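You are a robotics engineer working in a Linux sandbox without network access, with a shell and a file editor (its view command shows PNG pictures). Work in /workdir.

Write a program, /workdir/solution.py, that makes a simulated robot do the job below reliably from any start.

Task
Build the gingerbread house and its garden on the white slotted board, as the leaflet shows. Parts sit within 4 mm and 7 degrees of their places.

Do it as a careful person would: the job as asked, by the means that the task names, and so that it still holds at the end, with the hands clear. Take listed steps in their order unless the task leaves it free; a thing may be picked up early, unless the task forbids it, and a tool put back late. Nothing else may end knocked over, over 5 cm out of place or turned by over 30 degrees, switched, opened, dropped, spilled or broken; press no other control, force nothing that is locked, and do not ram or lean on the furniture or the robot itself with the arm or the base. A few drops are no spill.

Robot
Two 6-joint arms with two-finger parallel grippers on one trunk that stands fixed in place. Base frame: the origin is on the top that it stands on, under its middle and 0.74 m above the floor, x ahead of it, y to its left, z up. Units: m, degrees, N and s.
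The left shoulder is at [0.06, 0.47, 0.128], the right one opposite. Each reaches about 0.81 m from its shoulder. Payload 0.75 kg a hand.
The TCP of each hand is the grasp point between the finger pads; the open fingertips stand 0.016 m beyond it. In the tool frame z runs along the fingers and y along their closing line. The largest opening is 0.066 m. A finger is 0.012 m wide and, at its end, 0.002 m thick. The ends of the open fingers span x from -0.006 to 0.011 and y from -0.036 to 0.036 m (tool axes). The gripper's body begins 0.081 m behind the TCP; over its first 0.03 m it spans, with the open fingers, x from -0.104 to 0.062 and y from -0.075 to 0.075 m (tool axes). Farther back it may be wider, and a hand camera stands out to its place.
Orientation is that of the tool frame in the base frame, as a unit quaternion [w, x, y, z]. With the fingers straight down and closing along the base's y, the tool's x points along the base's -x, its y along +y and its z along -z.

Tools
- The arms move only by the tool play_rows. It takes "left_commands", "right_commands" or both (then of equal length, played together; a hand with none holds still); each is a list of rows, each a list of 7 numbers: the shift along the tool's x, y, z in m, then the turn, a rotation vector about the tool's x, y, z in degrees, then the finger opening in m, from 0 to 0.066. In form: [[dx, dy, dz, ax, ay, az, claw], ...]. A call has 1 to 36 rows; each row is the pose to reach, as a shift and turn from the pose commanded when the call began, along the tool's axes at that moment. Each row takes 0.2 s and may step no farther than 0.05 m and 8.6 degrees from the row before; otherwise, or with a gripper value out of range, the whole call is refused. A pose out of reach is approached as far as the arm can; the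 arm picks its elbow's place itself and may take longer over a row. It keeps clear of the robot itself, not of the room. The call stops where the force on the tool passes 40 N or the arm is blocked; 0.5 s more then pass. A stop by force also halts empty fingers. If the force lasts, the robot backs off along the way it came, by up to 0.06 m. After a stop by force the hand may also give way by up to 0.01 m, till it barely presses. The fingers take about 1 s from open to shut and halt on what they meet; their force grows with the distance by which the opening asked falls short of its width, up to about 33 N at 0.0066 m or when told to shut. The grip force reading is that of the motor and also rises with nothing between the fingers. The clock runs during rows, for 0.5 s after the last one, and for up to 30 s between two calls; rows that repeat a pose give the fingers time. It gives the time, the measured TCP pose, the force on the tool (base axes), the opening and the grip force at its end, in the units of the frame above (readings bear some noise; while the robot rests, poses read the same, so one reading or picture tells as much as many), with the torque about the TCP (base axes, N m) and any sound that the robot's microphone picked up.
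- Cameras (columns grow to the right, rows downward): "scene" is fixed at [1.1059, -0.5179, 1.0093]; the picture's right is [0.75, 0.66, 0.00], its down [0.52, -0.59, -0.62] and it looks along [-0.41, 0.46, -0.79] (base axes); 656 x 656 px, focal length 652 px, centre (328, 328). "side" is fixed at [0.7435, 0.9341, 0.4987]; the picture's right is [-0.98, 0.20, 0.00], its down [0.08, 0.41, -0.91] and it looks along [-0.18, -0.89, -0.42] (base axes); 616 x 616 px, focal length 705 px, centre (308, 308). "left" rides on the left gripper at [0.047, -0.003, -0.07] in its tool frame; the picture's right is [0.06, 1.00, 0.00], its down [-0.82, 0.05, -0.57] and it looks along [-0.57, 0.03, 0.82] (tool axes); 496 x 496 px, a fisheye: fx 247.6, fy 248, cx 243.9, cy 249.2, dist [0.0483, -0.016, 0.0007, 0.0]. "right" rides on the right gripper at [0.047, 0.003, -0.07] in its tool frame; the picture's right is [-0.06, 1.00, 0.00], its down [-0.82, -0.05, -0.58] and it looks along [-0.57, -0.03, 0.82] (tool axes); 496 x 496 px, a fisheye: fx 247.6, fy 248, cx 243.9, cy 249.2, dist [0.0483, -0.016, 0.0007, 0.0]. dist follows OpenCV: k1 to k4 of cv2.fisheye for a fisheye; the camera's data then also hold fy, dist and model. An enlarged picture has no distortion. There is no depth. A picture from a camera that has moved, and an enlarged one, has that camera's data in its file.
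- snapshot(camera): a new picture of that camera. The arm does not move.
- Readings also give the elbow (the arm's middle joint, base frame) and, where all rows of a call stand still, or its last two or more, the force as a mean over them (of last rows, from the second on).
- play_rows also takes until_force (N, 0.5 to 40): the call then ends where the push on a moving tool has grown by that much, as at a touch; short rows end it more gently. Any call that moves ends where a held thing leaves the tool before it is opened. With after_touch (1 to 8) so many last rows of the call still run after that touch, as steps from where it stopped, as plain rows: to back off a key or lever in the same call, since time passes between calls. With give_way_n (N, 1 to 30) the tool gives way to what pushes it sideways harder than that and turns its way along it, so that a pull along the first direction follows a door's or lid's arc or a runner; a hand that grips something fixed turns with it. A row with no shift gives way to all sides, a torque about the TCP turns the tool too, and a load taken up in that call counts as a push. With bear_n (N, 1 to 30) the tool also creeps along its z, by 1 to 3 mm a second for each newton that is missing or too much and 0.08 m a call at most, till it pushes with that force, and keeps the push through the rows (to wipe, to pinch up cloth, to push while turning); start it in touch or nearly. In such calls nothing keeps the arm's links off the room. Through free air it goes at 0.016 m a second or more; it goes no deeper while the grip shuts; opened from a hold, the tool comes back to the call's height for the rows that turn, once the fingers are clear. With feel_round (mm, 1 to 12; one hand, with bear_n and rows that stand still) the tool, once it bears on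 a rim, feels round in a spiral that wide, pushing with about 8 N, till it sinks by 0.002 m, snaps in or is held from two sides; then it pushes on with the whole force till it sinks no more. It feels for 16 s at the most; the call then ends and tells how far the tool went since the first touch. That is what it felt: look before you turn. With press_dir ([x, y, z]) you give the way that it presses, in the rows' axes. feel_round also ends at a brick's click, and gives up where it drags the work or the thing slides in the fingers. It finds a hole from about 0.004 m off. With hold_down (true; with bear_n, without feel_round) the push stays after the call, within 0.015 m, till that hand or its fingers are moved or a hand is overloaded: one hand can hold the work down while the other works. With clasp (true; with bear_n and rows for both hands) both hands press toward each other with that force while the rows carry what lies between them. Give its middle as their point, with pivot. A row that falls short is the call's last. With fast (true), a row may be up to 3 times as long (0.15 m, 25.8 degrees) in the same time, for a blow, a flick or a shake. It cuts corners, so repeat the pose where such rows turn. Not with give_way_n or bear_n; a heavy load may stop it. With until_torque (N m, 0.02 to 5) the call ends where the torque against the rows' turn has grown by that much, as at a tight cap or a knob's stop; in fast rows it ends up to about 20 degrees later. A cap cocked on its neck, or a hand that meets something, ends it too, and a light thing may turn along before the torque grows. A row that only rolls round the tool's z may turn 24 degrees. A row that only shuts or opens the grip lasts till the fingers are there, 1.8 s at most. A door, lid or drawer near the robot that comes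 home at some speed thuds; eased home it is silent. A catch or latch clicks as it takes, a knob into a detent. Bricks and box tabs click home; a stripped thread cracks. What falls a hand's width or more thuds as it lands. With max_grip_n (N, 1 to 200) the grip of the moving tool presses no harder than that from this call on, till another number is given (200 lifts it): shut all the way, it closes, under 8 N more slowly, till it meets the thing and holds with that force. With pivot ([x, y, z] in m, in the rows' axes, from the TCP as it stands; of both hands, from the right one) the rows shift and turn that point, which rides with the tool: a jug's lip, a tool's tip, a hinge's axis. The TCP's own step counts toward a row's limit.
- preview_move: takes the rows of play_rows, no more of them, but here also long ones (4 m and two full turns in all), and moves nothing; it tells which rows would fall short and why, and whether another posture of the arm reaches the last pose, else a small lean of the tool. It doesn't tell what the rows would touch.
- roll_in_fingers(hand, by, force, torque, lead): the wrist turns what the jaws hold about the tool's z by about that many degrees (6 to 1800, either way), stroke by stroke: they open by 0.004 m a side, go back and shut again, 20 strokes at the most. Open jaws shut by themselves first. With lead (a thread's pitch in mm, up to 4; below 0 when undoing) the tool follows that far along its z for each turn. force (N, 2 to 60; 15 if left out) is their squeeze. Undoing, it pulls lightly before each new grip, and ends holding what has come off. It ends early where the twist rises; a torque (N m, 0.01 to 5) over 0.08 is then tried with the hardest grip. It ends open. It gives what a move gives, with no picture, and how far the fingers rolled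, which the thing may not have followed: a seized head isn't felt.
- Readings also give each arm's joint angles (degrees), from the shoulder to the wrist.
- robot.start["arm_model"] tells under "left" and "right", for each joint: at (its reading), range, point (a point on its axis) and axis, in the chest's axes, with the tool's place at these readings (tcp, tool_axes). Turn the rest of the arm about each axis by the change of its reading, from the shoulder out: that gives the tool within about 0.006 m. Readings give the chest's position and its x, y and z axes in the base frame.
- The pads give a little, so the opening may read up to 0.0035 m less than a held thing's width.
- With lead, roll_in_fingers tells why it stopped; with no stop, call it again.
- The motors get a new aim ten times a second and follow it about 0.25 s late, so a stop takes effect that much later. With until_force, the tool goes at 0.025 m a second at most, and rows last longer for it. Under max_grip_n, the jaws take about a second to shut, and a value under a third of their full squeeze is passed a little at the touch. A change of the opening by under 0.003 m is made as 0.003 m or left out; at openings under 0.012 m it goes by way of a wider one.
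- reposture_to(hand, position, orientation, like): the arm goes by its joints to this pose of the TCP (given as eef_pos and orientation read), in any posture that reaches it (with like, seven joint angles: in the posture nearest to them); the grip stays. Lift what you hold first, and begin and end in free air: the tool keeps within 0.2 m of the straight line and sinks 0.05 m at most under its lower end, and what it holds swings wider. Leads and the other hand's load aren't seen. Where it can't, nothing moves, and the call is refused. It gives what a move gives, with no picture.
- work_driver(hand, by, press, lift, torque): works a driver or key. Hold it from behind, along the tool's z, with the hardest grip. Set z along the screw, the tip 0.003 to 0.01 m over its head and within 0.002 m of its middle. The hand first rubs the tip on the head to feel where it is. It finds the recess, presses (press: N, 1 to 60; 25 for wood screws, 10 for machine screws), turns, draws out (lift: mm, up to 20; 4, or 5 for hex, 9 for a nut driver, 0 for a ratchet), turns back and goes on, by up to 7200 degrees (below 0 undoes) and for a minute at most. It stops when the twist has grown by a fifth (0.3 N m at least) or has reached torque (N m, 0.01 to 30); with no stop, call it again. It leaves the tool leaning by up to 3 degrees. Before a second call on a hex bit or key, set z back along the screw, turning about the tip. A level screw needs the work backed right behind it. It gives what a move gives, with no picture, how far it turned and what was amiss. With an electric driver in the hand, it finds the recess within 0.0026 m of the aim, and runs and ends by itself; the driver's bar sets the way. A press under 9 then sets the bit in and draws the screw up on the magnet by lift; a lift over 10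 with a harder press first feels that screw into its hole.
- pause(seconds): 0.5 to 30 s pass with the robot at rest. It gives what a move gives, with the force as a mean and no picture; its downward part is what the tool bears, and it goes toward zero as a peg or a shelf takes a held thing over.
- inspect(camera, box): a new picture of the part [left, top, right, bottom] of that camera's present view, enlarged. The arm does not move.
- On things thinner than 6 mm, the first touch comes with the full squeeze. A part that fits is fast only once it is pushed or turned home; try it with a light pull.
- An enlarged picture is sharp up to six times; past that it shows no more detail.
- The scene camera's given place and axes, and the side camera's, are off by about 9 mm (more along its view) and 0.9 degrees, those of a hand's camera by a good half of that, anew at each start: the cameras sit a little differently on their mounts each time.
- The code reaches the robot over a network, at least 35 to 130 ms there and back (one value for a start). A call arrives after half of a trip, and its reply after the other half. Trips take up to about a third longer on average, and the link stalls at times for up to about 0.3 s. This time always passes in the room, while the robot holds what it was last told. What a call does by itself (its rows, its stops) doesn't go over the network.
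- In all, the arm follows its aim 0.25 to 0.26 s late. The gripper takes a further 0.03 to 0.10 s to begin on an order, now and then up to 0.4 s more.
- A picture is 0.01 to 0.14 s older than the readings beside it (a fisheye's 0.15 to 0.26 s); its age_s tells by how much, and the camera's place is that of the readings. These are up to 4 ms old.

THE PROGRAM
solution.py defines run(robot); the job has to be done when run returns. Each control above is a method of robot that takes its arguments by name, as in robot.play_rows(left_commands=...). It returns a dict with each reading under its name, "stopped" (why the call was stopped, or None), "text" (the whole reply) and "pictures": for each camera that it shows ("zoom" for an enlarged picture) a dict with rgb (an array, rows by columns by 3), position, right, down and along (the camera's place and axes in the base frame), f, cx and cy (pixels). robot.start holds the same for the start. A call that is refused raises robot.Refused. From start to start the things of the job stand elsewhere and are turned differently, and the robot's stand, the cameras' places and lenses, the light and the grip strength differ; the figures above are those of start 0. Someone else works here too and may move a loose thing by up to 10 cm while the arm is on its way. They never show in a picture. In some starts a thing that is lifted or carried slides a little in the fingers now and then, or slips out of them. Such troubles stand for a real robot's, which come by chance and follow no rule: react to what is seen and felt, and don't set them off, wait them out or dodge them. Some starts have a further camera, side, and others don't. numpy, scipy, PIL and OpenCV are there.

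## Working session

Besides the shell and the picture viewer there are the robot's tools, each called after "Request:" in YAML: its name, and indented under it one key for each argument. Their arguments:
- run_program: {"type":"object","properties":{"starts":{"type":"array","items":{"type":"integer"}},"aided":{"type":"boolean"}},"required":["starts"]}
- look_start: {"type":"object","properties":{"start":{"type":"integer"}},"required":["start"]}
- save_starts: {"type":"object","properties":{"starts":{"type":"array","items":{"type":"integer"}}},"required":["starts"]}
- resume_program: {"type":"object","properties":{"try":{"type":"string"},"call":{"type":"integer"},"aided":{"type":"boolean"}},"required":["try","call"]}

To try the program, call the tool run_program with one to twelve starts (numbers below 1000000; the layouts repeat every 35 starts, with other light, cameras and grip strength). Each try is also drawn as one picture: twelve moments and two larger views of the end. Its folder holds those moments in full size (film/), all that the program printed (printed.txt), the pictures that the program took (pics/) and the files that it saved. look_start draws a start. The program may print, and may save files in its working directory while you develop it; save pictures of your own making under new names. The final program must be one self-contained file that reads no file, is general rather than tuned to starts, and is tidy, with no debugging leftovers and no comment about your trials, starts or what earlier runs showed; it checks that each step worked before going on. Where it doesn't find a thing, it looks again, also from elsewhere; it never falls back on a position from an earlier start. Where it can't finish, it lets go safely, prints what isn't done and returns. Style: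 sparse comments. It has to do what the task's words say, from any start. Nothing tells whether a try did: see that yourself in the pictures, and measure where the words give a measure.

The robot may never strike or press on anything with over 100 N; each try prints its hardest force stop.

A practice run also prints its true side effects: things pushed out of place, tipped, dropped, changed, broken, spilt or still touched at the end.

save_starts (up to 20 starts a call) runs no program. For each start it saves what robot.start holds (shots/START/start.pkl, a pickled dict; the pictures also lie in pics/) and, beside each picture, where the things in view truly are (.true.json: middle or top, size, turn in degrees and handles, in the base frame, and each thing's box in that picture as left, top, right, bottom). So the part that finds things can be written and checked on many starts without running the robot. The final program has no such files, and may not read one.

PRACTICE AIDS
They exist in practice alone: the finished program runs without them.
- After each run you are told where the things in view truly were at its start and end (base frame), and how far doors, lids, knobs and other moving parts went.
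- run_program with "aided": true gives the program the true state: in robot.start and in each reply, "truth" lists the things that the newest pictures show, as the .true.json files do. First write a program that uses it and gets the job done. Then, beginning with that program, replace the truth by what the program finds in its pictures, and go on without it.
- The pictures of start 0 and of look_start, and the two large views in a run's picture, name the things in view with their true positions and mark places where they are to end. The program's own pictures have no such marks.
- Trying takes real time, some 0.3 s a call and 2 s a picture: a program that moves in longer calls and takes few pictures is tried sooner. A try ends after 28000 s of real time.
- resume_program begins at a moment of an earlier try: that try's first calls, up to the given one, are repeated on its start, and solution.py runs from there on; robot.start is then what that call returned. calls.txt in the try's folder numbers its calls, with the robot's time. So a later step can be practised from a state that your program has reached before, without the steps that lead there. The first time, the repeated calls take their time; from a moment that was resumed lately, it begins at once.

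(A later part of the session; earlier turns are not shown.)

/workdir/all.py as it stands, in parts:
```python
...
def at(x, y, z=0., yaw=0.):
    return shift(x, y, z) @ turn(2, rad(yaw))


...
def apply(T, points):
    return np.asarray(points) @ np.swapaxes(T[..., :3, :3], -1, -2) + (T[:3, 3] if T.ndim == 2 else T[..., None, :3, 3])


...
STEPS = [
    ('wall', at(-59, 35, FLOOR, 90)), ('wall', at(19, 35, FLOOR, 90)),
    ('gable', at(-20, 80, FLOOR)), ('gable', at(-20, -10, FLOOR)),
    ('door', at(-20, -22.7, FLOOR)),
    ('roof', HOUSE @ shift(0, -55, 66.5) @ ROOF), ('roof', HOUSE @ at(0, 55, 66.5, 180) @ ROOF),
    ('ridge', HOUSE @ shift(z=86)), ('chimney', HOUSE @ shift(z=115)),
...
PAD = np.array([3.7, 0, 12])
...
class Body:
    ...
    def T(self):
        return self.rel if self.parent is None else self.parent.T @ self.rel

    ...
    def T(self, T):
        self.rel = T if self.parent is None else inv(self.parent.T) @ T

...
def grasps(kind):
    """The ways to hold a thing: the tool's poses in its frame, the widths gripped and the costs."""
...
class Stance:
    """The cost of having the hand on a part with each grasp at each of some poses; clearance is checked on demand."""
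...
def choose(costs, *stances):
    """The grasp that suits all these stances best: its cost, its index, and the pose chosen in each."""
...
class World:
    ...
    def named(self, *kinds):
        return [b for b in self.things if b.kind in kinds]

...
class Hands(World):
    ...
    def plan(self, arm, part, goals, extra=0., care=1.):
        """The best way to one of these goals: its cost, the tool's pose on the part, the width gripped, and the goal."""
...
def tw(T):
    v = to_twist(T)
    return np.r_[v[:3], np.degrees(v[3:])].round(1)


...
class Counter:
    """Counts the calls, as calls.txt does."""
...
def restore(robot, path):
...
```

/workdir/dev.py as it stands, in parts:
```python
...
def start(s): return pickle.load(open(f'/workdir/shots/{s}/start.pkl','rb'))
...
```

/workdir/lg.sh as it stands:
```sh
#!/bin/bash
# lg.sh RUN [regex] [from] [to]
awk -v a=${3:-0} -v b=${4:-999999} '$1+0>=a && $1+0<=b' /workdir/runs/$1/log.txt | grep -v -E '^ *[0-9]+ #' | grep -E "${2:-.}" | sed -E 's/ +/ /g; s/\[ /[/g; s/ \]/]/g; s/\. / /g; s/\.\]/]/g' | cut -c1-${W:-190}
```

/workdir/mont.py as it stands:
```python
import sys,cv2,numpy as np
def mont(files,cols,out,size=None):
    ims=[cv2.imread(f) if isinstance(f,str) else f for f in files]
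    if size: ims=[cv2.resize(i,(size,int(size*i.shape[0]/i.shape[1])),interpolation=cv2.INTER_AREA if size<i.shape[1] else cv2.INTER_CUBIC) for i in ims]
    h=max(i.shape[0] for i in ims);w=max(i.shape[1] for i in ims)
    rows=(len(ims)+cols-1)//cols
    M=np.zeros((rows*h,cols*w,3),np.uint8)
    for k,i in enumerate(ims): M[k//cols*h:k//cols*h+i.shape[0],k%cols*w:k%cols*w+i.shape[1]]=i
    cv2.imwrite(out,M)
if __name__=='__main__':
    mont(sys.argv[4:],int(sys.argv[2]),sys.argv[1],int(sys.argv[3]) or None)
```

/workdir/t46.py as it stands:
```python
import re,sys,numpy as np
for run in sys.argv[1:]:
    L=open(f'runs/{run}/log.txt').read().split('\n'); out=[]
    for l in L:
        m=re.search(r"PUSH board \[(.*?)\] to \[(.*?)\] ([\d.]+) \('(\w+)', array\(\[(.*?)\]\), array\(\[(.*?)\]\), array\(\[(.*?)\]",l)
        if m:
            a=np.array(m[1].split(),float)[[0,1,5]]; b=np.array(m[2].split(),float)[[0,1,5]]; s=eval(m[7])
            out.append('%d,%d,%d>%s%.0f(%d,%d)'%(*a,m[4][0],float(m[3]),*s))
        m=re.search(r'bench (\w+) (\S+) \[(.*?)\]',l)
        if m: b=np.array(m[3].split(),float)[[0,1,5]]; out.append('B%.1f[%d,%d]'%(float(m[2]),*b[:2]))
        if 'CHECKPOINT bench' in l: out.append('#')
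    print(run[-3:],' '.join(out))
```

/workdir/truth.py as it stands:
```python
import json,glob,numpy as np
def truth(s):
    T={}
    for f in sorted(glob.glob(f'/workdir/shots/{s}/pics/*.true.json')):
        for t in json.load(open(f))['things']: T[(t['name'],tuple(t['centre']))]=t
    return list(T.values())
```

Request:
run_program:
  starts: [204,205,206,207,208,209,238,210]

```text
start 204: the program ran to its end; ended at 1372 s after 717 calls; force stops 0; side effects: none; picture: runs/024_start204/film.png
truly, at the start (base frame, m): slotted house board middle [0.48, -0.01, 0.01], turned 90.0 degrees; gingerbread wall middle [0.429, -0.406, 0.041], turned 92.0 degrees; gingerbread wall middle [0.363, -0.233, 0.041], turned 92.0 degrees; gingerbread gable middle [0.424, -0.263, 0.056], turned 92.0 degrees; gingerbread gable middle [0.368, -0.375, 0.056], turned 92.0 degrees; chocolate door biscuit middle [0.488, -0.428, 0.034], turned 92.0 degrees; gingerbread roof middle [0.615, -0.392, 0.023], turned 103.0 degrees; gingerbread roof middle [0.595, -0.225, 0.026], turned -82.0 degrees; gingerbread ridge middle [0.482, -0.252, 0.026], turned 92.0 degrees; gingerbread chimney middle [0.295, -0.426, 0.012], turned 129.0 degrees; notched tree biscuit middle [0.411, 0.225, 0.047], turned 89.0 degrees; pointed tree biscuit middle [0.412, 0.335, 0.047], turned 89.0 degrees; gingerbread man middle [0.519, 0.279, 0.038], turned 89.0 degrees; snowman biscuit middle [0.52, 0.359, 0.037], turned 89.0 degrees; gingerbread fence middle [0.572, 0.197, 0.027], turned 89.0 degrees; gingerbread fence middle [0.573, 0.279, 0.027], turned 89.0 degrees
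truly, at the end (base frame, m): slotted house board middle [0.473, -0.003, 0.01], turned 86.0 degrees; gingerbread wall middle [0.435, -0.059, 0.042], turned 176.0 degrees; gingerbread wall middle [0.44, 0.018, 0.042], turned 176.0 degrees; gingerbread gable middle [0.392, -0.017, 0.057], turned 86.0 degrees; gingerbread gable middle [0.482, -0.023, 0.057], turned 86.0 degrees; chocolate door biscuit middle [0.495, -0.025, 0.035], turned -94.0 degrees; gingerbread roof middle [0.437, -0.058, 0.102], turned -4.0 degrees; gingerbread roof middle [0.439, 0.017, 0.102], turned -4.0 degrees; gingerbread ridge middle [0.437, -0.02, 0.113], turned 176.0 degrees; gingerbread chimney middle [0.438, -0.02, 0.138], turned -4.0 degrees; notched tree biscuit middle [0.425, 0.095, 0.048], turned 86.0 degrees; pointed tree biscuit middle [0.424, 0.095, 0.062], turned -4.0 degrees; gingerbread man middle [0.509, 0.047, 0.039], turned 86.0 degrees; snowman biscuit middle [0.502, 0.102, 0.038], turned 86.0 degrees; gingerbread fence middle [0.551, -0.099, 0.028], turned 86.0 degrees; gingerbread fence middle [0.56, 0.026, 0.028], turned 86.0 degrees
The house and its garden are built.

start 205: the program ran to its end; ended at 1484 s after 746 calls; force stops 0; side effects: none; picture: runs/024_start205/film.png
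truly, at the start (base frame, m): slotted house board middle [0.533, 0.027, 0.01], turned 88.0 degrees; gingerbread wall middle [0.466, -0.366, 0.041], turned 88.0 degrees; gingerbread wall middle [0.413, -0.188, 0.041], turned 88.0 degrees; gingerbread gable middle [0.472, -0.223, 0.056], turned 88.0 degrees; gingerbread gable middle [0.408, -0.331, 0.056], turned 88.0 degrees; chocolate door biscuit middle [0.523, -0.392, 0.034], turned 88.0 degrees; gingerbread roof middle [0.648, -0.364, 0.025], turned 59.0 degrees; gingerbread roof middle [0.604, -0.209, 0.026], turned 88.0 degrees; gingerbread ridge middle [0.53, -0.215, 0.026], turned 88.0 degrees; gingerbread chimney middle [0.517, -0.318, 0.031], turned 105.0 degrees; notched tree biscuit middle [0.432, 0.28, 0.047], turned 94.0 degrees; pointed tree biscuit middle [0.424, 0.39, 0.047], turned 94.0 degrees; gingerbread man middle [0.536, 0.343, 0.038], turned 94.0 degrees; snowman biscuit middle [0.53, 0.423, 0.037], turned 94.0 degrees; gingerbread fence middle [0.596, 0.265, 0.027], turned 94.0 degrees; gingerbread fence middle [0.59, 0.347, 0.027], turned 94.0 degrees
truly, at the end (base frame, m): slotted house board middle [0.53, 0.034, 0.01], turned 89.0 degrees; gingerbread wall middle [0.495, -0.025, 0.042], turned 179.0 degrees; gingerbread wall middle [0.496, 0.053, 0.042], turned 179.0 degrees; gingerbread gable middle [0.45, 0.015, 0.057], turned 89.0 degrees; gingerbread gable middle [0.54, 0.014, 0.057], turned 89.0 degrees; chocolate door biscuit middle [0.553, 0.013, 0.035], turned 89.0 degrees; gingerbread roof middle [0.496, -0.023, 0.102], turned -1.0 degrees; gingerbread roof middle [0.496, 0.052, 0.102], turned 179.0 degrees; gingerbread ridge middle [0.495, 0.014, 0.113], turned 179.0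 degrees; gingerbread chimney middle [0.496, 0.014, 0.138], turned -1.0 degrees; notched tree biscuit middle [0.477, 0.13, 0.048], turned 89.0 degrees; pointed tree biscuit middle [0.477, 0.129, 0.062], turned 0.0 degrees; gingerbread man middle [0.563, 0.085, 0.039], turned 89.0 degrees; snowman biscuit middle [0.554, 0.139, 0.038], turned 89.0 degrees; gingerbread fence middle [0.613, -0.058, 0.028], turned 89.0 degrees; gingerbread fence middle [0.615, 0.067, 0.028], turned 89.0 degrees
The house and its garden are built.

start 206: the program ran to its end; ended at 717 s after 383 calls; force stops 0; side effects: none; picture: runs/024_start206/film.png
truly, at the start (base frame, m): slotted house board middle [0.489, -0.007, 0.01], turned -87.0 degrees; gingerbread wall middle [0.438, -0.422, 0.041], turned 84.0 degrees; gingerbread wall middle [0.396, -0.241, 0.041], turned 84.0 degrees; gingerbread gable middle [0.452, -0.28, 0.056], turned 84.0 degrees; gingerbread gable middle [0.382, -0.383, 0.056], turned 84.0 degrees; chocolate door biscuit middle [0.494, -0.452, 0.034], turned 84.0 degrees; gingerbread roof middle [0.592, -0.423, 0.026], turned 121.0 degrees; gingerbread roof middle [0.585, -0.274, 0.026], turned 84.0 degrees; gingerbread ridge middle [0.511, -0.275, 0.026], turned 84.0 degrees; gingerbread chimney middle [0.317, -0.427, 0.012], turned 162.0 degrees; notched tree biscuit middle [0.39, 0.251, 0.047], turned 90.0 degrees; pointed tree biscuit middle [0.39, 0.361, 0.047], turned 90.0 degrees; gingerbread man middle [0.498, 0.306, 0.038], turned 90.0 degrees; snowman biscuit middle [0.498, 0.386, 0.037], turned 90.0 degrees; gingerbread fence middle [0.552, 0.224, 0.027], turned 90.0 degrees; gingerbread fence middle [0.552, 0.306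, 0.027], turned 90.0 degrees
truly, at the end (base frame, m): slotted house board middle [0.434, 0.139, 0.01], turned -93.0 degrees; gingerbread wall middle [0.471, 0.196, 0.042], turned -3.0 degrees; gingerbread wall middle [0.469, 0.119, 0.042], turned 178.0 degrees; gingerbread gable middle [0.515, 0.155, 0.057], turned 87.0 degrees; gingerbread gable middle [0.425, 0.16, 0.057], turned -92.0 degrees; chocolate door biscuit middle [0.412, 0.16, 0.035], turned -93.0 degrees; gingerbread roof middle [0.47, 0.195, 0.102], turned 177.0 degrees; gingerbread roof middle [0.47, 0.12, 0.102], turned -3.0 degrees; gingerbread ridge middle [0.47, 0.158, 0.113], turned 177.0 degrees; gingerbread chimney middle [0.47, 0.158, 0.138], turned 178.0 degrees; notched tree biscuit middle [0.383, 0.374, 0.047], turned 89.0 degrees; pointed tree biscuit middle [0.385, 0.484, 0.047], turned 89.0 degrees; gingerbread man middle [0.492, 0.427, 0.038], turned 89.0 degrees; snowman biscuit middle [0.493, 0.507, 0.037], turned 89.0 degrees; gingerbread fence middle [0.544, 0.344, 0.027], turned 89.0 degrees; gingerbread fence middle [0.546, 0.426, 0.027], turned 89.0 degrees
  File "solution.py", line 2201, in persist
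    troubled(self, action, trouble)  #D
    ~~~~~~~~^^^^^^^^^^^^^^^^^^^^^^^
  File "solution.py", line 2533, in troubled
    raise Abort()
<run_path>.Abort

start 207: the program ran to its end; ended at 2131 s after 1091 calls; force stops 0; side effects: none; picture: runs/024_start207/film.png
truly, at the start (base frame, m): slotted house board middle [0.532, -0.018, 0.01], turned 170.0 degrees; gingerbread wall middle [0.476, -0.422, 0.041], turned 80.0 degrees; gingerbread wall middle [0.449, -0.238, 0.041], turned 80.0 degrees; gingerbread gable middle [0.502, -0.281, 0.056], turned 80.0 degrees; gingerbread gable middle [0.423, -0.379, 0.056], turned 80.0 degrees; chocolate door biscuit middle [0.529, -0.456, 0.034], turned 80.0 degrees; gingerbread roof middle [0.613, -0.374, 0.026], turned -107.0 degrees; gingerbread roof middle [0.656, -0.25, 0.026], turned 169.0 degrees; gingerbread ridge middle [0.561, -0.282, 0.026], turned 80.0 degrees; gingerbread chimney middle [0.348, -0.405, 0.012], turned 3.0 degrees; notched tree biscuit middle [0.44, 0.225, 0.047], turned 90.0 degrees; pointed tree biscuit middle [0.44, 0.335, 0.047], turned 90.0 degrees; gingerbread man middle [0.548, 0.28, 0.038], turned 90.0 degrees; snowman biscuit middle [0.548, 0.36, 0.037], turned 90.0 degrees; gingerbread fence middle [0.602, 0.198, 0.027], turned 90.0 degrees; gingerbread fence middle [0.602, 0.28, 0.027], turned 90.0 degrees
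truly, at the end (base frame, m): slotted house board middle [0.543, -0.002, 0.01], turned 175.0 degrees; gingerbread wall middle [0.599, -0.041, 0.042], turned 85.0 degrees; gingerbread wall middle [0.521, -0.035, 0.042], turned 85.0 degrees; gingerbread gable middle [0.556, -0.083, 0.057], turned -5.0 degrees; gingerbread gable middle [0.564, 0.007, 0.057], turned 175.0 degrees; chocolate door biscuit middle [0.565, 0.019, 0.035], turned 175.0 degrees; gingerbread roof middle [0.522, -0.035, 0.102], turned 85.0 degrees; gingerbread roof middle [0.598, -0.036, 0.102], turned 85.0 degrees; gingerbread ridge middle [0.56, -0.038, 0.113], turned 85.0 degrees; gingerbread chimney middle [0.56, -0.038, 0.138], turned -95.0 degrees; notched tree biscuit middle [0.443, -0.048, 0.048], turned 175.0 degrees; pointed tree biscuit middle [0.444, -0.047, 0.062], turned 84.0 degrees; gingerbread man middle [0.494, 0.035, 0.039], turned 175.0 degrees; snowman biscuit middle [0.439, 0.03, 0.038], turned -5.0 degrees; gingerbread fence middle [0.64, 0.074, 0.028], turned -5.0 degrees; gingerbread fence middle [0.516, 0.085, 0.028], turned -5.0 degrees
Not done: centring a roof

start 208: the program ran to its end; ended at 2049 s after 1039 calls; force stops 0; side effects: none; picture: runs/024_start208/film.png
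truly, at the start (base frame, m): slotted house board middle [0.516, 0.064, 0.01], turned 3.0 degrees; gingerbread wall middle [0.475, -0.364, 0.041], turned 88.0 degrees; gingerbread wall middle [0.423, -0.185, 0.041], turned 88.0 degrees; gingerbread gable middle [0.481, -0.221, 0.056], turned 88.0 degrees; gingerbread gable middle [0.417, -0.328, 0.056], turned 88.0 degrees; chocolate door biscuit middle [0.532, -0.39, 0.034], turned 88.0 degrees; gingerbread roof middle [0.637, -0.367, 0.026], turned -2.0 degrees; gingerbread roof middle [0.646, -0.15, 0.026], turned -121.0 degrees; gingerbread ridge middle [0.54, -0.213, 0.026], turned 88.0 degrees; gingerbread chimney middle [0.535, -0.325, 0.031], turned 88.0 degrees; notched tree biscuit middle [0.45, 0.303, 0.047], turned 81.0 degrees; pointed tree biscuit middle [0.466, 0.411, 0.047], turned 81.0 degrees; gingerbread man middle [0.565, 0.341, 0.038], turned 81.0 degrees; snowman biscuit middle [0.576, 0.42, 0.037], turned 81.0 degrees; gingerbread fence middle [0.606, 0.252, 0.027], turned 81.0 degrees; gingerbread fence middle [0.618, 0.333, 0.027], turned 81.0 degrees
truly, at the end (base frame, m): slotted house board middle [0.532, 0.07, 0.01], turned 5.0 degrees; gingerbread wall middle [0.469, 0.099, 0.042], turned 95.0 degrees; gingerbread wall middle [0.547, 0.106, 0.042], turned -85.0 degrees; gingerbread gable middle [0.504, 0.148, 0.057], turned 5.0 degrees; gingerbread gable middle [0.512, 0.058, 0.057], turned -175.0 degrees; chocolate door biscuit middle [0.514, 0.045, 0.035], turned 6.0 degrees; gingerbread roof middle [0.546, 0.105, 0.102], turned 95.0 degrees; gingerbread roof middle [0.471, 0.098, 0.102], turned 95.0 degrees; gingerbread ridge middle [0.508, 0.103, 0.113], turned -85.0 degrees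; gingerbread chimney middle [0.508, 0.102, 0.138], turned -85.0 degrees; notched tree biscuit middle [0.621, 0.134, 0.048], turned 6.0 degrees; pointed tree biscuit middle [0.622, 0.134, 0.062], turned 97.0 degrees; gingerbread man middle [0.587, 0.043, 0.039], turned 5.0 degrees; snowman biscuit middle [0.64, 0.058, 0.038], turned 6.0 degrees; gingerbread fence middle [0.638, -0.004, 0.028], turned -174.0 degrees; gingerbread fence middle [0.45, -0.022, 0.028], turned 5.0 degrees
The house and its garden are built.

start 209: the program ran to its end; ended at 1486 s after 806 calls; force stops 0; side effects: none; picture: runs/024_start209/film.png
truly, at the start (base frame, m): slotted house board middle [0.507, 0.045, 0.01], turned 90.0 degrees; gingerbread wall middle [0.43, -0.353, 0.041], turned 90.0 degrees; gingerbread wall middle [0.37, -0.177, 0.041], turned 90.0 degrees; gingerbread gable middle [0.43, -0.21, 0.056], turned 90.0 degrees; gingerbread gable middle [0.37, -0.32, 0.056], turned 90.0 degrees; chocolate door biscuit middle [0.488, -0.377, 0.034], turned 90.0 degrees; gingerbread roof middle [0.624, -0.346, 0.021], turned 88.0 degrees; gingerbread roof middle [0.57, -0.175, 0.026], turned -90.0 degrees; gingerbread ridge middle [0.488, -0.2, 0.026], turned 90.0 degrees; gingerbread chimney middle [0.5, -0.334, 0.031], turned 17.0 degrees; notched tree biscuit middle [0.389, 0.311, 0.047], turned 89.0 degrees; pointed tree biscuit middle [0.392, 0.421, 0.047], turned 89.0 degrees; gingerbread man middle [0.498, 0.363, 0.038], turned 89.0 degrees; snowman biscuit middle [0.5, 0.443, 0.037], turned 89.0 degrees; gingerbread fence middle [0.55, 0.28, 0.027], turned 89.0 degrees; gingerbread fence middle [0.552, 0.362, 0.027], turned 89.0 degrees
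truly, at the end (base frame, m): slotted house board middle [0.452, 0.079, 0.01], turned 93.0 degrees; gingerbread wall middle [0.42, 0.019, 0.042], turned -177.0 degrees; gingerbread wall middle [0.416, 0.097, 0.042], turned -177.0 degrees; gingerbread gable middle [0.373, 0.056, 0.057], turned 93.0 degrees; gingerbread gable middle [0.463, 0.06, 0.057], turned 93.0 degrees; chocolate door biscuit middle [0.475, 0.061, 0.035], turned -87.0 degrees; gingerbread roof middle [0.416, 0.096, 0.102], turned -177.0 degrees; gingerbread roof middle [0.418, 0.021, 0.102], turned -177.0 degrees; gingerbread ridge middle [0.418, 0.059, 0.113], turned -177.0 degrees; gingerbread chimney middle [0.418, 0.058, 0.138], turned -178.0 degrees; notched tree biscuit middle [0.393, 0.172, 0.048], turned 93.0 degrees; pointed tree biscuit middle [0.393, 0.172, 0.062], turned 3.0 degrees; gingerbread man middle [0.482, 0.132, 0.039], turned 92.0 degrees; snowman biscuit middle [0.469, 0.186, 0.038], turned 93.0 degrees; gingerbread fence middle [0.551, 0.283, 0.027], turned 89.0 degrees; gingerbread fence middle [0.553, 0.364, 0.027], turned 89.0 degrees
  File "solution.py", line 2201, in persist
    troubled(self, action, trouble)  #D
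    ~~~~~~~~^^^^^^^^^^^^^^^^^^^^^^^
  File "solution.py", line 2533, in troubled
    raise Abort()
<run_path>.Abort

start 238: the program ran to its end; ended at 1489 s after 766 calls; force stops 0; side effects: none; picture: runs/024_start238/film.png
truly, at the start (base frame, m): slotted house board middle [0.519, 0.035, 0.01], turned -101.0 degrees; gingerbread wall middle [0.473, -0.369, 0.041], turned 92.0 degrees; gingerbread wall middle [0.407, -0.195, 0.041], turned 92.0 degrees; gingerbread gable middle [0.468, -0.226, 0.056], turned 92.0 degrees; gingerbread gable middle [0.412, -0.338, 0.056], turned 92.0 degrees; chocolate door biscuit middle [0.531, -0.391, 0.034], turned 92.0 degrees; gingerbread roof middle [0.622, -0.343, 0.026], turned -3.0 degrees; gingerbread roof middle [0.634, -0.226, 0.026], turned -40.0 degrees; gingerbread ridge middle [0.526, -0.214, 0.026], turned 92.0 degrees; gingerbread chimney middle [0.616, -0.445, 0.012], turned 172.0 degrees; notched tree biscuit middle [0.441, 0.336, 0.047], turned 73.0 degrees; pointed tree biscuit middle [0.473, 0.441, 0.047], turned 73.0 degrees; gingerbread man middle [0.56, 0.357, 0.038], turned 73.0 degrees; snowman biscuit middle [0.583, 0.434, 0.037], turned 73.0 degrees; gingerbread fence middle [0.588, 0.263, 0.027], turned 73.0 degrees; gingerbread fence middle [0.612, 0.342, 0.027], turned 73.0 degrees
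truly, at the end (base frame, m): slotted house board middle [0.519, 0.041, 0.01], turned -89.0 degrees; gingerbread wall middle [0.555, 0.023, 0.042], turned -179.0 degrees; gingerbread wall middle [0.553, 0.101, 0.042], turned -179.0 degrees; gingerbread gable middle [0.599, 0.063, 0.057], turned 91.0 degrees; gingerbread gable middle [0.509, 0.061, 0.057], turned -89.0 degrees; chocolate door biscuit middle [0.496, 0.061, 0.035], turned -89.0 degrees; gingerbread roof middle [0.556, 0.025, 0.102], turned 1.0 degrees; gingerbread roof middle [0.552, 0.1, 0.102], turned -179.0 degrees; gingerbread ridge middle [0.554, 0.062, 0.113], turned -179.0 degrees; gingerbread chimney middle [0.554, 0.062, 0.138], turned 2.0 degrees; notched tree biscuit middle [0.576, -0.053, 0.048], turned -89.0 degrees; pointed tree biscuit middle [0.576, -0.053, 0.062], turned 1.0 degrees; gingerbread man middle [0.488, -0.012, 0.039], turned -89.0 degrees; snowman biscuit middle [0.499, -0.065, 0.038], turned -89.0 degrees; gingerbread fence middle [0.434, 0.129, 0.028], turned 91.0 degrees; gingerbread fence middle [0.436, 0.005, 0.028], turned 91.0 degrees
The house and its garden are built.

start 210: the program ran to its end; ended at 1523 s after 819 calls; force stops 0; side effects: none; picture: runs/024_start210/film.png
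truly, at the start (base frame, m): slotted house board middle [0.554, 0.058, 0.01], turned -12.0 degrees; gingerbread wall middle [0.519, -0.359, 0.041], turned 94.0 degrees; gingerbread wall middle [0.446, -0.189, 0.041], turned 94.0 degrees; gingerbread gable middle [0.508, -0.217, 0.056], turned 94.0 degrees; gingerbread gable middle [0.457, -0.331, 0.056], turned 94.0 degrees; chocolate door biscuit middle [0.579, -0.379, 0.034], turned 94.0 degrees; gingerbread roof middle [0.665, -0.349, 0.026], turned 78.0 degrees; gingerbread roof middle [0.638, -0.188, 0.026], turned 94.0 degrees; gingerbread ridge middle [0.565, -0.202, 0.026], turned 94.0 degrees; gingerbread chimney middle [0.579, -0.289, 0.031], turned -156.0 degrees; notched tree biscuit middle [0.402, 0.327, 0.047], turned 78.0 degrees; pointed tree biscuit middle [0.424, 0.435, 0.047], turned 78.0 degrees; gingerbread man middle [0.519, 0.36, 0.038], turned 78.0 degrees; snowman biscuit middle [0.535, 0.438, 0.037], turned 78.0 degrees; gingerbread fence middle [0.555, 0.268, 0.027], turned 78.0 degrees; gingerbread fence middle [0.572, 0.349, 0.027], turned 78.0 degrees
truly, at the end (base frame, m): slotted house board middle [0.553, 0.067, 0.01], turned 2.0 degrees; gingerbread wall middle [0.493, 0.1, 0.042], turned 92.0 degrees; gingerbread wall middle [0.571, 0.102, 0.042], turned -89.0 degrees; gingerbread gable middle [0.531, 0.146, 0.057], turned -178.0 degrees; gingerbread gable middle [0.534, 0.056, 0.057], turned -178.0 degrees; chocolate door biscuit middle [0.534, 0.044, 0.035], turned 3.0 degrees; gingerbread roof middle [0.57, 0.105, 0.102], turned 92.0 degrees; gingerbread roof middle [0.495, 0.098, 0.102], turned 92.0 degrees; gingerbread ridge middle [0.533, 0.101, 0.113], turned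 -88.0 degrees; gingerbread chimney middle [0.532, 0.1, 0.138], turned -88.0 degrees; notched tree biscuit middle [0.646, 0.125, 0.048], turned 2.0 degrees; pointed tree biscuit middle [0.646, 0.124, 0.062], turned 92.0 degrees; gingerbread man middle [0.606, 0.036, 0.039], turned 2.0 degrees; snowman biscuit middle [0.66, 0.048, 0.038], turned 2.0 degrees; gingerbread fence middle [0.466, -0.02, 0.028], turned 2.0 degrees; gingerbread fence middle [0.591, -0.016, 0.028], turned 2.0 degrees
The house and its garden are built.
```

```bash
cd /workdir; for r in runs/024_*; do echo == $r; grep -E 'ROOFS|CENTRE|creep|TROUBLE|DONE|UNBUILT|STOPPED' $r/log.txt | sed -E 's/array//g; s/ +/ /g; s/\[ /[/g; s/ ,/,/g; s/<<run_path.*>//' | awk '/creep/{printf " c%s", $3; next} {printf "\n%s", substr($0,1,150)}'; echo; done
```

```text
== runs/024_start204

 915 ROOFS [([-0.9, 0.8, 0.3]), ([0.5, 0.7, 0.3])]
1016 ROOFS [([-0.7, 0.9, 0.2]), ([0.4, 0.4, 0.2])]
1877 ROOFS [([-0.4, 0.7, -0.2]), ([-4.7, 1.1, -0. ])]
1877 CENTRE [-4.7 1.1 -0. 0.5 0.1 -0.1] right 1.00 [-0. 0. -105.] c[-4.3 c[-2.4 c[-1.7
1912 CENTRE [-4.9 0.7 -0.2 -0.1 -0.2 0. ] left 1.00 [0. 0. 75.] c[-5.1 c[-3.2 c[-2.9
1952 CENTRE [-4.5 -0. 0. 0. 0. 0. ] right 1.00 [-0. 0. -105.] c[-5.7 c[-4. c[-2.4
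2152 ROOFS [([3., 0.8, 0.2]), ([2., 0.3, -0. ])]
2152 CENTRE [3. 0.8 0.2 -0.1 -0.1 -0.1] left 1.00 [0. 0. 75.] c[3.1 c[1.6 c[0.7
2200 DONE [] [7, 8, 14]
== runs/024_start205

 945 ROOFS [([-1., 0.1, 0.1]), ([-0., 0.8, 0.1])]
1100 ROOFS [([-1.2, 0.3, -0. ]), ([0.1, 0.6, -0. ])]
1565 TROUBLE step Interrupted('no free way') call 516 at ['step', 'fetch', 'pick', 'travel', 'route']
2044 ROOFS [([-1.1, -0.1, 0.3]), ([-2., 0.9, 0.2])]
2044 CENTRE [-5.6 -0.1 0.3 -0.2 0.2 -0.1] left 1.00 [0. 0. 75.] c[-5.7 c[-1.9 c[-1.1
2086 CENTRE [-6.5 0.9 0.2 -0.1 -0.1 0.1] right 2.36 [13.1 -17. 74.2] c[-6.5 c[-1.2
2272 ROOFS [([3.2, 0.6, 0.2]), ([3.4, 0.9, 0. ])]
2272 CENTRE [3.2 0.6 0.2 0. 0. -0.1] left 1.00 [-0. -0. 75.] c[3.4 c[0.2
2305 CENTRE [3.4 0.9 0. 0.1 -0.1 0.1] right 1.00 [0. -0. 75.] c[3.1 c[1.9 c[1.5
2340 DONE [] [7, 10, 9]
== runs/024_start206

 842 ROOFS [([1., 0.7, -0.1]), ([1.4, 0.6, 0.1])]
1066 ROOFS [([0.9, 0.5, -0.1]), ([1.4, 0.7, 0.3])]
1068 TROUBLE step Interrupted('the notched tree cannot be brought to its place') call 363 at ['step', 'fetch']
1078 TROUBLE step Interrupted('the notched tree cannot be brought to its place') call 367 at ['step', 'fetch']
1090 TROUBLE step Interrupted('the notched tree cannot be brought to its place') call 371 at ['step', 'fetch']
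1103 TROUBLE step Interrupted('the notched tree cannot be brought to its place') call 375 at ['step', 'fetch']
1114 TROUBLE step Interrupted('the notched tree cannot be brought to its place') call 379 at ['step', 'fetch']
1125 TROUBLE step Interrupted('the notched tree cannot be brought to its place') call 383 at ['step', 'fetch']
== runs/024_start207

 988 ROOFS [([0.8, 0.6, -0.5]), ([-1.2, 0.3, 0.1])]
1307 ROOFS [([0.9, 0.6, -0.3]), ([-1.4, 0.4, 0.3])]
2363 ROOFS [([1.1, 0.3, -0. ]), ([-1.8, 0.9, -0.3])]
2363 CENTRE [-3.4 0.3 -0. 0.1 0.2 0.4] left 1.11 [0. 0. 75.] c[-3.5 c[-0.8
2383 CENTRE [-6.3 0.9 -0.3 0. -0.4 0.2] left 4.93 [-39. -39. -83.7] c[-7. c[-0.1
2541 ROOFS [([3.3, 0.4, 0.2]), ([5.4, 1.1, -0.3])]
2541 CENTRE [3.3 0.4 0.2 0.3 0.4 -0.1] left 2.09 [9.2 7. -104.7] c[3.8 c[1.
2565 CENTRE [5.4 1.1 -0.3 0.1 -0.2 -0.1] right inf [-0. -50. -0.]
2565 DONE [] [8, 20, 15]
2717 ROOFS [([0.6, 0.4, 0.1]), ([4.9, 0.9, -0.1])]
2717 CENTRE [4.9 0.9 -0.1 0.3 -0. 0. ] right inf [-0. -50. -0.]
2817 ROOFS [([0.4, 0.4, 0.1]), ([5.4, 0.8, -0.3])]
2817 CENTRE [5.4 0.8 -0.3 0.3 -0.1 -0. ] right inf [-0. -50. -0.]
2817 DONE [] [8, 26, 27]
2951 ROOFS [([0.5, 0.4, -0.3]), ([5., 0.8, -0.1])]
2951 CENTRE [5. 0.8 -0.1 0.3 -0.2 -0. ] right inf [-0. -50. -0.]
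3065 ROOFS [([0.1, 0.4, 0. ]), ([5.4, 0.8, -0.3])]
3065 CENTRE [5.4 0.8 -0.3 0.2 -0.1 -0. ] right inf [-0. -50. -0.]
3065 DONE [] [11, 26, 23]
== runs/024_start208

 168 TROUBLE slide Missing() blue lollipop call 33 at ['slide', 'stow', 'set_aside', 'pick']
1034 ROOFS [([-0.2, 0.4, 0.2]), ([1.2, 0.7, -0.1])]
1162 ROOFS [([-0.3, 0.5, 0.1]), ([1.8, 0.6, -0.2])]
2151 ROOFS [([-0.3, 0.7, 0.2]), ([1.7, 0.6, -0. ])]
2151 CENTRE [-4.8 0.7 0.2 0.3 0.2 -0. ] left 3.14 [-27.4 -21. -102.3] c[-4.9 c[0.2
2181 CENTRE [-2.8 0.6 -0. 0.3 -0.3 0.2] left 1.03 [0. 0. 75.] c[-3.2 c[-2.2 c[-1.3
2375 ROOFS [([4.4, 0.5, -0. ]), ([3.3, 0.5, -0. ])]
2375 CENTRE [4.4 0.5 -0. 0.2 0.1 -0. ] right inf [-0. -50. -0.]
2375 CENTRE [3.3 0.5 -0. -0.1 -0.3 -0.1] left 1.00 [0. 0. 75.] c[3. c[1.6 c[1.3
2416 DONE [] [15, 15, 12]
2596 ROOFS [([3.9, 0.5, -0. ]), ([1.3, 0.7, 0. ])]
2596 CENTRE [3.9 0.5 -0. 0.2 0.1 -0.1] left 4.02 [-36.5 -28. -100.2] c[4.1 c[-5.7 c[-2.2
2764 ROOFS [([-6.4, 0.6, -0.1]), ([1.4, 0.5, 0.2])]
2764 CENTRE [-6.4 0.6 -0.1 0.1 -0. -0.1] right inf [0. -50. 0.]
2764 DONE [] [24, 16, 13]
2935 ROOFS [([-7., 0.7, -0. ]), ([1.5, 0.9, 0.2])]
2935 CENTRE [-7. 0.7 -0. 0.2 -0.1 -0.3] left 3.40 [-27.4 -21. -102.3] c[-6.7 c[-2. c[-0.6
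3069 ROOFS [([-1.1, 0.5, -0.1]), ([1.7, 0.5, -0.1])]
3069 DONE [] [24, 16, 17]
== runs/024_start209

 950 ROOFS [([0.2, 0.2, 0.1]), ([-1.5, 0.7, 0. ])]
1063 ROOFS [([0.2, 0.8, 0. ]), ([-1.6, 0.7, 0.1])]
1610 TROUBLE step Interrupted('the blue lollipop cannot be brought to its place') call 509 at ['step', 'fetch']
1824 TROUBLE step Interrupted('the blue lollipop cannot be brought to its place') call 568 at ['step', 'fetch']
1991 TROUBLE step Interrupted('the blue lollipop cannot be brought to its place') call 627 at ['step', 'fetch']
2211 TROUBLE step Interrupted('the blue lollipop cannot be brought to its place') call 686 at ['step', 'fetch']
2426 TROUBLE step Interrupted('the blue lollipop cannot be brought to its place') call 746 at ['step', 'fetch']
2581 TROUBLE step Interrupted('the blue lollipop cannot be brought to its place') call 806 at ['step', 'fetch']
== runs/024_start210

 375 TROUBLE dock Interrupted('the fingertip does not get down beside the board') call 116 at ['dock', 'slide', 'push']
 422 TROUBLE dock Interrupted('the fingertip does not get down beside the board') call 135 at ['dock', 'slide', 'push']
1003 ROOFS [([-0.2, 0.6, -0. ]), ([-2.9, 0.7, -0.2])]
1003 CENTRE [-2.9 0.7 -0.2 0.5 0.4 -0.2] right 1.00 [0. 0. 75.] c[-2.7 c[-1.9 c[-1.1
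1063 TROUBLE dock Interrupted('the fingertip does not get down beside the board') call 385 at ['dock', 'slide', 'push']
1100 TROUBLE dock Interrupted('the fingertip does not get down beside the board') call 404 at ['dock', 'slide', 'push']
1282 ROOFS [([-0.4, 0.8, -0.5]), ([-0.2, 0.3, -0.1])]
2201 ROOFS [([-0.5, 0.9, -0.1]), ([-0.2, 0.3, -0.1])]
2201 CENTRE [-5. 0.9 -0.1 0.1 -0.2 -0.1] left 3.77 [-27.4 -21. -102.3] c[-4.4 c[-2.5 c[-1.7
2247 CENTRE [-4.7 0.3 -0.1 0.3 0. 0.1] left 1.13 [0. 0. 75.] c[-5.6 c[-0.6
2400 ROOFS [([2.8, 0.8, -0.2]), ([4.1, 0.5, 0. ])]
2400 CENTRE [2.8 0.8 -0.2 0.2 -0.2 -0.1] right inf [-0. -50. -0.]
2400 CENTRE [4.1 0.5 0. 0.5 0.2 0.1] left 1.00 [0. 0. 75.] c[3.8 c[1.2
2427 DONE [] [24, 10, 37]
== runs/024_start238

 720 STOPPED t: 480.1
 720 TROUBLE step Interrupted('stopped in row 5 (right hand): the held thing left the tool; the commanded pose is now the measured one') call 242 at [
 981 ROOFS [([-0.5, 0.7, 0.2]), ([-0.5, 0.5, -0.2])]
1140 ROOFS [([-0.6, 0.7, -0.4]), ([-0.7, 0.5, -0.1])]
1143 TROUBLE step Interrupted('the notched tree cannot be brought to its place') call 394 at ['step', 'fetch']
1153 TROUBLE step Interrupted('the notched tree cannot be brought to its place') call 398 at ['step', 'fetch']
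1163 TROUBLE step Interrupted('the notched tree cannot be brought to its place') call 402 at ['step', 'fetch']
2178 ROOFS [([-0.4, 0.9, 0.1]), ([-0.7, 0.3, -0. ])]
2178 CENTRE [-4.9 0.9 0.1 0. 0.2 0.1] left 4.16 [-26.1 -34. -71.7] c[-5.2 c[0.7
2224 CENTRE [-5.2 0.3 -0. 0.4 -0.2 0.2] left 1.00 [0. 0. 75.] c[-5.7 c[-1.4
2408 ROOFS [([4.9, 0.9, -0.2]), ([3.7, 0.4, -0.1])]
2408 CENTRE [4.9 0.9 -0.2 0.3 0. 0.2] right 3.15 [18.3 14. -103.8] c[5.2 c[2.2 c[1.2
2444 CENTRE [3.7 0.4 -0.1 0.3 -0.2 0.2] left 1.57 [0. -0. -75.] c[3. c[1.8 c[1.1
2469 DONE [] [32, 9, 33]
```

```bash
cd /workdir && python3 t46.py $(ls runs | grep -E '^024_'); W=170 ./lg.sh 024_start206 'FETCH notched|PUSH board' | tail -5;  W=170 ./lg.sh 024_start238 'FETCH notched|FETCH pointed'; W=170 ./lg.sh 024_start209 'FETCH blue|ASIDE blue' | head -12
```

```text
204 B3.5[425,-150] B4.0[425,150] 483,1,90>l2(-57,-151) 440,-142,91>r2(-15,-7) # 427,-145,88>r1(2,147) 432,-5,91>r1(-11,155) # 431,141,91>l3(50,-142)
205 B3.6[444,-170] B3.6[458,190] 531,26,87>l1(-47,-96) 498,-63,89>l10(-6,-101) 488,-154,83>r3(-54,-2) # 451,-162,88>r1(5,176) 456,3,91>r3(5,186) 468,181,93>r3(-7,13) 470,187,93>l3(-14,-1) # 461,188,93>l3(73,-161)
206 B3.1[445,-110] B3.9[425,150] 493,-5,-86>l3(-35,-109) 461,-103,-90>r2(-17,-2) # 451,-106,-91>r2(-9,128) 451,11,-92>r1(-17,140) 444,139,-90>r7(-19,8) 442,140,-90>r6(-18,8) 440,140,-91>r7(-16,7) 440,140,-91>r7(-15,7) 439,141,-92>r8(-14,7) #
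207 B2.7[475,-250] B4.4[470,250] 526,-21,170>l3(-31,-112) 510,-125,174>l6(-9,-63) 503,-185,172>r4(-36,-60) # 481,-236,-179>r3(0,162) 486,-86,178>r5(-4,168) 479,69,-177>r10(-4,44) 477,103,-176>l8(-4,73) 481,147,172>l9(7,103) 488,237,168>l7(-20,14) 477,241,171>l5(-14,9) # 469,244,173>l3(27,-133) 496,125,171>l2(23,-147) B2.7[475,-250] B4.7[470,250] 530,-9,173>r7(5,88) 529,63,-179>r9(-2,41) # 530,92,178>l1(-3,-113) B2.7[472,-250] B4.5[470,250] 537,-5,177>r7(0,88) 535,60,-175>r8(-6,49) # 535,96,-176>l2(0,-117) 535,0,175>l2(-13,-24)
208 B2.3[437,-110] B2.8[459,210] 520,73,3>l3(-70,-188) 459,-106,2>r3(-23,-7) # 442,-109,0>r3(10,159) 453,40,5>r6(-5,169) 452,201,4>l2(-1,17) # 450,211,1>l7(67,-139) B2.5[441,-110] B3.2[467,210] 523,85,4>r7(-9,67) 523,141,3>l11(-35,66) 504,192,-8>l7(-39,24) # 480,202,-1>l8(1,-67) 489,147,3>l8(8,-79) 493,83,-2>l1(26,-11) B2.5[438,-110] B3.7[459,190] 511,73,0>r6(-3,63) 511,122,4>l12(-40,75) 489,181,-9>l6(-31,18) 472,187,-4>l3(-15,8) # 464,190,-1>l10(49,-119) 533,103,12>l6(8,-36) 535,86,7>l5(2,-21)
209 B3.3[425,-190] B3.3[436,170] 497,32,90>l2(-35,-111) 468,-69,89>l8(-8,-128) 450,-186,84>r2(-29,4) 437,-188,86>r2(-16,3) # 430,-188,87>r3(7,179) 438,-17,90>r0(0,93) #
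210 B3.0[517,-170] B3.1[479,230] 559,54,-12>l1(-29,-110) 463,-74,-26>l7(-16,-60) 467,-122,-18>r11(58,-53) 525,-156,-13>l7(-10,-14) 525,-156,-13>l7(-9,-14) 525,-156,-13>l8(-9,-14) 524,-168,-8>l6(-9,-14) 527,-181,-3>r5(-13,6) # 521,-181,-3>r10(-10,206) 521,-181,-3>r10(-9,206) 521,-181,-3>r11(-9,206) 513,13,0>r7(-7,109) 503,107,7>l7(-34,120) 484,207,-3>l2(1,26) 482,217,-3>l2(1,17) # 481,223,-3>l7(66,-173)
238 B3.2[453,-110] B3.4[445,190] 516,31,-100>l2(-81,-132) 463,-98,-92>l3(-6,-13) # 465,-108,-91>r7(-4,149) 470,32,-92>r5(0,159) # 469,183,-89>l3(-32,-123) 447,71,-88>r4(-9,118) 447,180,-89>l4(66,-149)
1078 FETCH notched tree inf inf [-24 0 27.5] tilt 50.00
1090 FETCH notched tree inf inf [-24 0 27.5] tilt 50.00
1103 FETCH notched tree inf inf [-24 0 27.5] tilt 50.00
1114 FETCH notched tree inf inf [-24 0 27.5] tilt 50.00
1125 FETCH notched tree inf inf [-24 0 27.5] tilt 50.00
1143 FETCH notched tree inf inf [-24 0 27.5] tilt 50.00
1153 FETCH notched tree inf inf [-24 0 27.5] tilt 50.00
1163 FETCH notched tree inf inf [-24 0 27.5] tilt 50.00
1245 FETCH notched tree 12.57 inf [12 0 62.5] tilt 20.00
1313 FETCH pointed tree 3.29 inf [-17 0 36] tilt 30.00
1375 FETCH blue lollipop inf 28.47 [-0.35 0 49.53] tilt 10.00
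1375 ASIDE blue lollipop 28.47 garden rack [433.6 279.07 35.85] tilt 20.00 [-0.59 -0.34 49.62]
1460 FETCH blue lollipop inf 28.47 [-0.35 0 49.53] tilt 10.00
1460 ASIDE blue lollipop 28.47 garden rack [434.85 353.84 35.85] tilt 20.00 [-0.59 -0.34 49.62]
1528 FETCH blue lollipop inf 28.47 [-0.35 0 49.53] tilt 10.00
1528 ASIDE blue lollipop 28.47 garden rack [433.24 278.99 35.85] tilt 20.00 [-0.59 -0.34 49.62]
1610 FETCH blue lollipop inf inf [-0.35 0 49.53] tilt 10.00
1636 FETCH blue lollipop inf 28.54 [-0.35 0 49.53] tilt 10.00
1636 ASIDE blue lollipop 28.54 garden rack [434.78 354.1 35.85] tilt 20.00 [-0.59 -0.34 49.62]
1701 FETCH blue lollipop inf 28.77 [-0.35 0 49.53] tilt 10.00
1701 ASIDE blue lollipop 28.77 garden rack [433.26 279.15 35.85] tilt 10.00 [-0.34 -0.09 49.53]
1768 FETCH blue lollipop inf 28.62 [-0.35 0 49.53] tilt 10.00
```

```bash
cd /workdir && W=190 ./lg.sh 024_start209 'PUSH board|pushed|bench|track|observe hs' 950 1080 | head -24; cat > t48.py <<'E'
from dev import *
class Fake:
    class Refused(Exception): pass
    def __init__(s,n): s.start=start(n)
job=restore(Counter(Fake(0)),'runs/024_start206/cp_trouble363.pkl'); job.setbacks=0
b=job.named('board')[0]; arm=job.arms['left']; p=job.named('notched tree')[0]; S=STEPS[9][1]; print(tw(b.T), tw(job.named('leaflet')[0].T),tw(job.named('garden rack')[0].T))
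tools,w,costs=grasps('notched tree')
for x in (425,445,465):
  for y in (130,150,170,190,210):
    b.T=at(x,y,0,-90); th=[t for t in job.things if t.parent is None or t.parent.kind!='garden rack']; th=[t for t in th if t.kind!='garden rack']
    c,g,j=choose(costs,Stance(arm,p.kind,(b.T@S)[None],th,39)); 
    r=job.plan(arm,p,(b.T@S)[None])
    print(x,y,'%.1f'%c,apply(tools[g],PAD),'%.0f'%np.degrees(np.arcsin(tools[g][0,2])),'| %.1f'%r[0],apply(r[1],PAD),'%.0f'%np.degrees(np.arcsin(r[1][0,2])))
E
python3 t48.py
```

```text
 950 PUSH board [430.3 -188.4 0 0 0 87.5] to [436.2 170 0 0 0 90] 2.56 ('right', array([-135., 0]), array([11 , -11 , -89.5]), array([7.95, 179.03]))
 975 pushed [7.95 179.03] [13.74 171.65 0.59] [-7.5, -13.7, 0.9]
 982 observe hs share 0.91 1241 | board 0.92/309 [-0.9 1.3 0 0 0 0.8] rec 66
 984 PUSH board [438.4 -17.5 0 0 0 90.1] to [436.2 170 0 0 0 90] 0.39 ('right', array([-135., 0]), array([-11 , -11 , 89.5]), array([-0.17, 93.74]))
1006 pushed [-0.17 93.74] [8.73 85.4 2.18] [-9.6, -19.2, 2.8]
1013 observe hs share 0.93 1428 | board 0.99/500 [-0.1 -0.7 0 0 0 0.3] rec 68
1014 PUSH board [442.4 67.4 0 0 0 92.7] to [436.2 170 0 0 0 90] inf []
1016 PUSH board [442.4 67.4 0 0 0 92.7] to [436.2 170 0 0 0 90] inf []
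1063 CHECKPOINT bench_left call 362 cpu 117 robot t 679.20
1064 PUSH board [442.7 67 0 0 0 92.7] to [436.2 170 0 0 0 90] inf []
1066 PUSH board [442.7 67 0 0 0 92.7] to [436.2 170 0 0 0 90] inf []
[437.7 141.1   0.   -0.   -0.  -92.4] [293.1  29.4   0.    0.    0.    0.4] [466.4 429.5   0.    0.    0.   -0.8]
425 130 inf [-24.    0.   27.5] 50 | inf [-24.    0.   27.5] 50
425 150 4.3 [-12.    0.   52.5] 10 | 4.3 [-12.    0.   52.5] 10
425 170 2.5 [-12.    0.   57.5] 10 | 2.6 [-12.    0.   52.5] 10
425 190 1.8 [-12.    0.   57.5] 10 | 1.9 [-12.    0.   52.5] 10
425 210 1.1 [12.   0.  52.5] 10 | 1.2 [12.   0.  52.5] 10
445 130 inf [-24.    0.   27.5] 50 | inf [-24.    0.   27.5] 50
445 150 inf [-24.    0.   27.5] 50 | inf [-24.    0.   27.5] 50
445 170 6.9 [12.   0.  72.5] 20 | 7.3 [12.   0.  67.5] 20
445 190 2.9 [-12.    0.   52.5] 10 | 3.0 [-12.    0.   52.5] 10
445 210 2.0 [-12.    0.   57.5] 10 | 2.1 [-12.    0.   52.5] 10
465 130 inf [-24.    0.   27.5] 50 | inf [-24.    0.   27.5] 50
465 150 inf [-24.    0.   27.5] 50 | inf [-24.    0.   27.5] 50
465 170 inf [-24.    0.   27.5] 50 | inf [-24.    0.   27.5] 50
465 190 inf [-24.    0.   27.5] 50 | inf [-24.    0.   27.5] 50
465 210 3.6 [-12.    0.   52.5] 10 | 3.7 [-12.    0.   52.5] 10
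```

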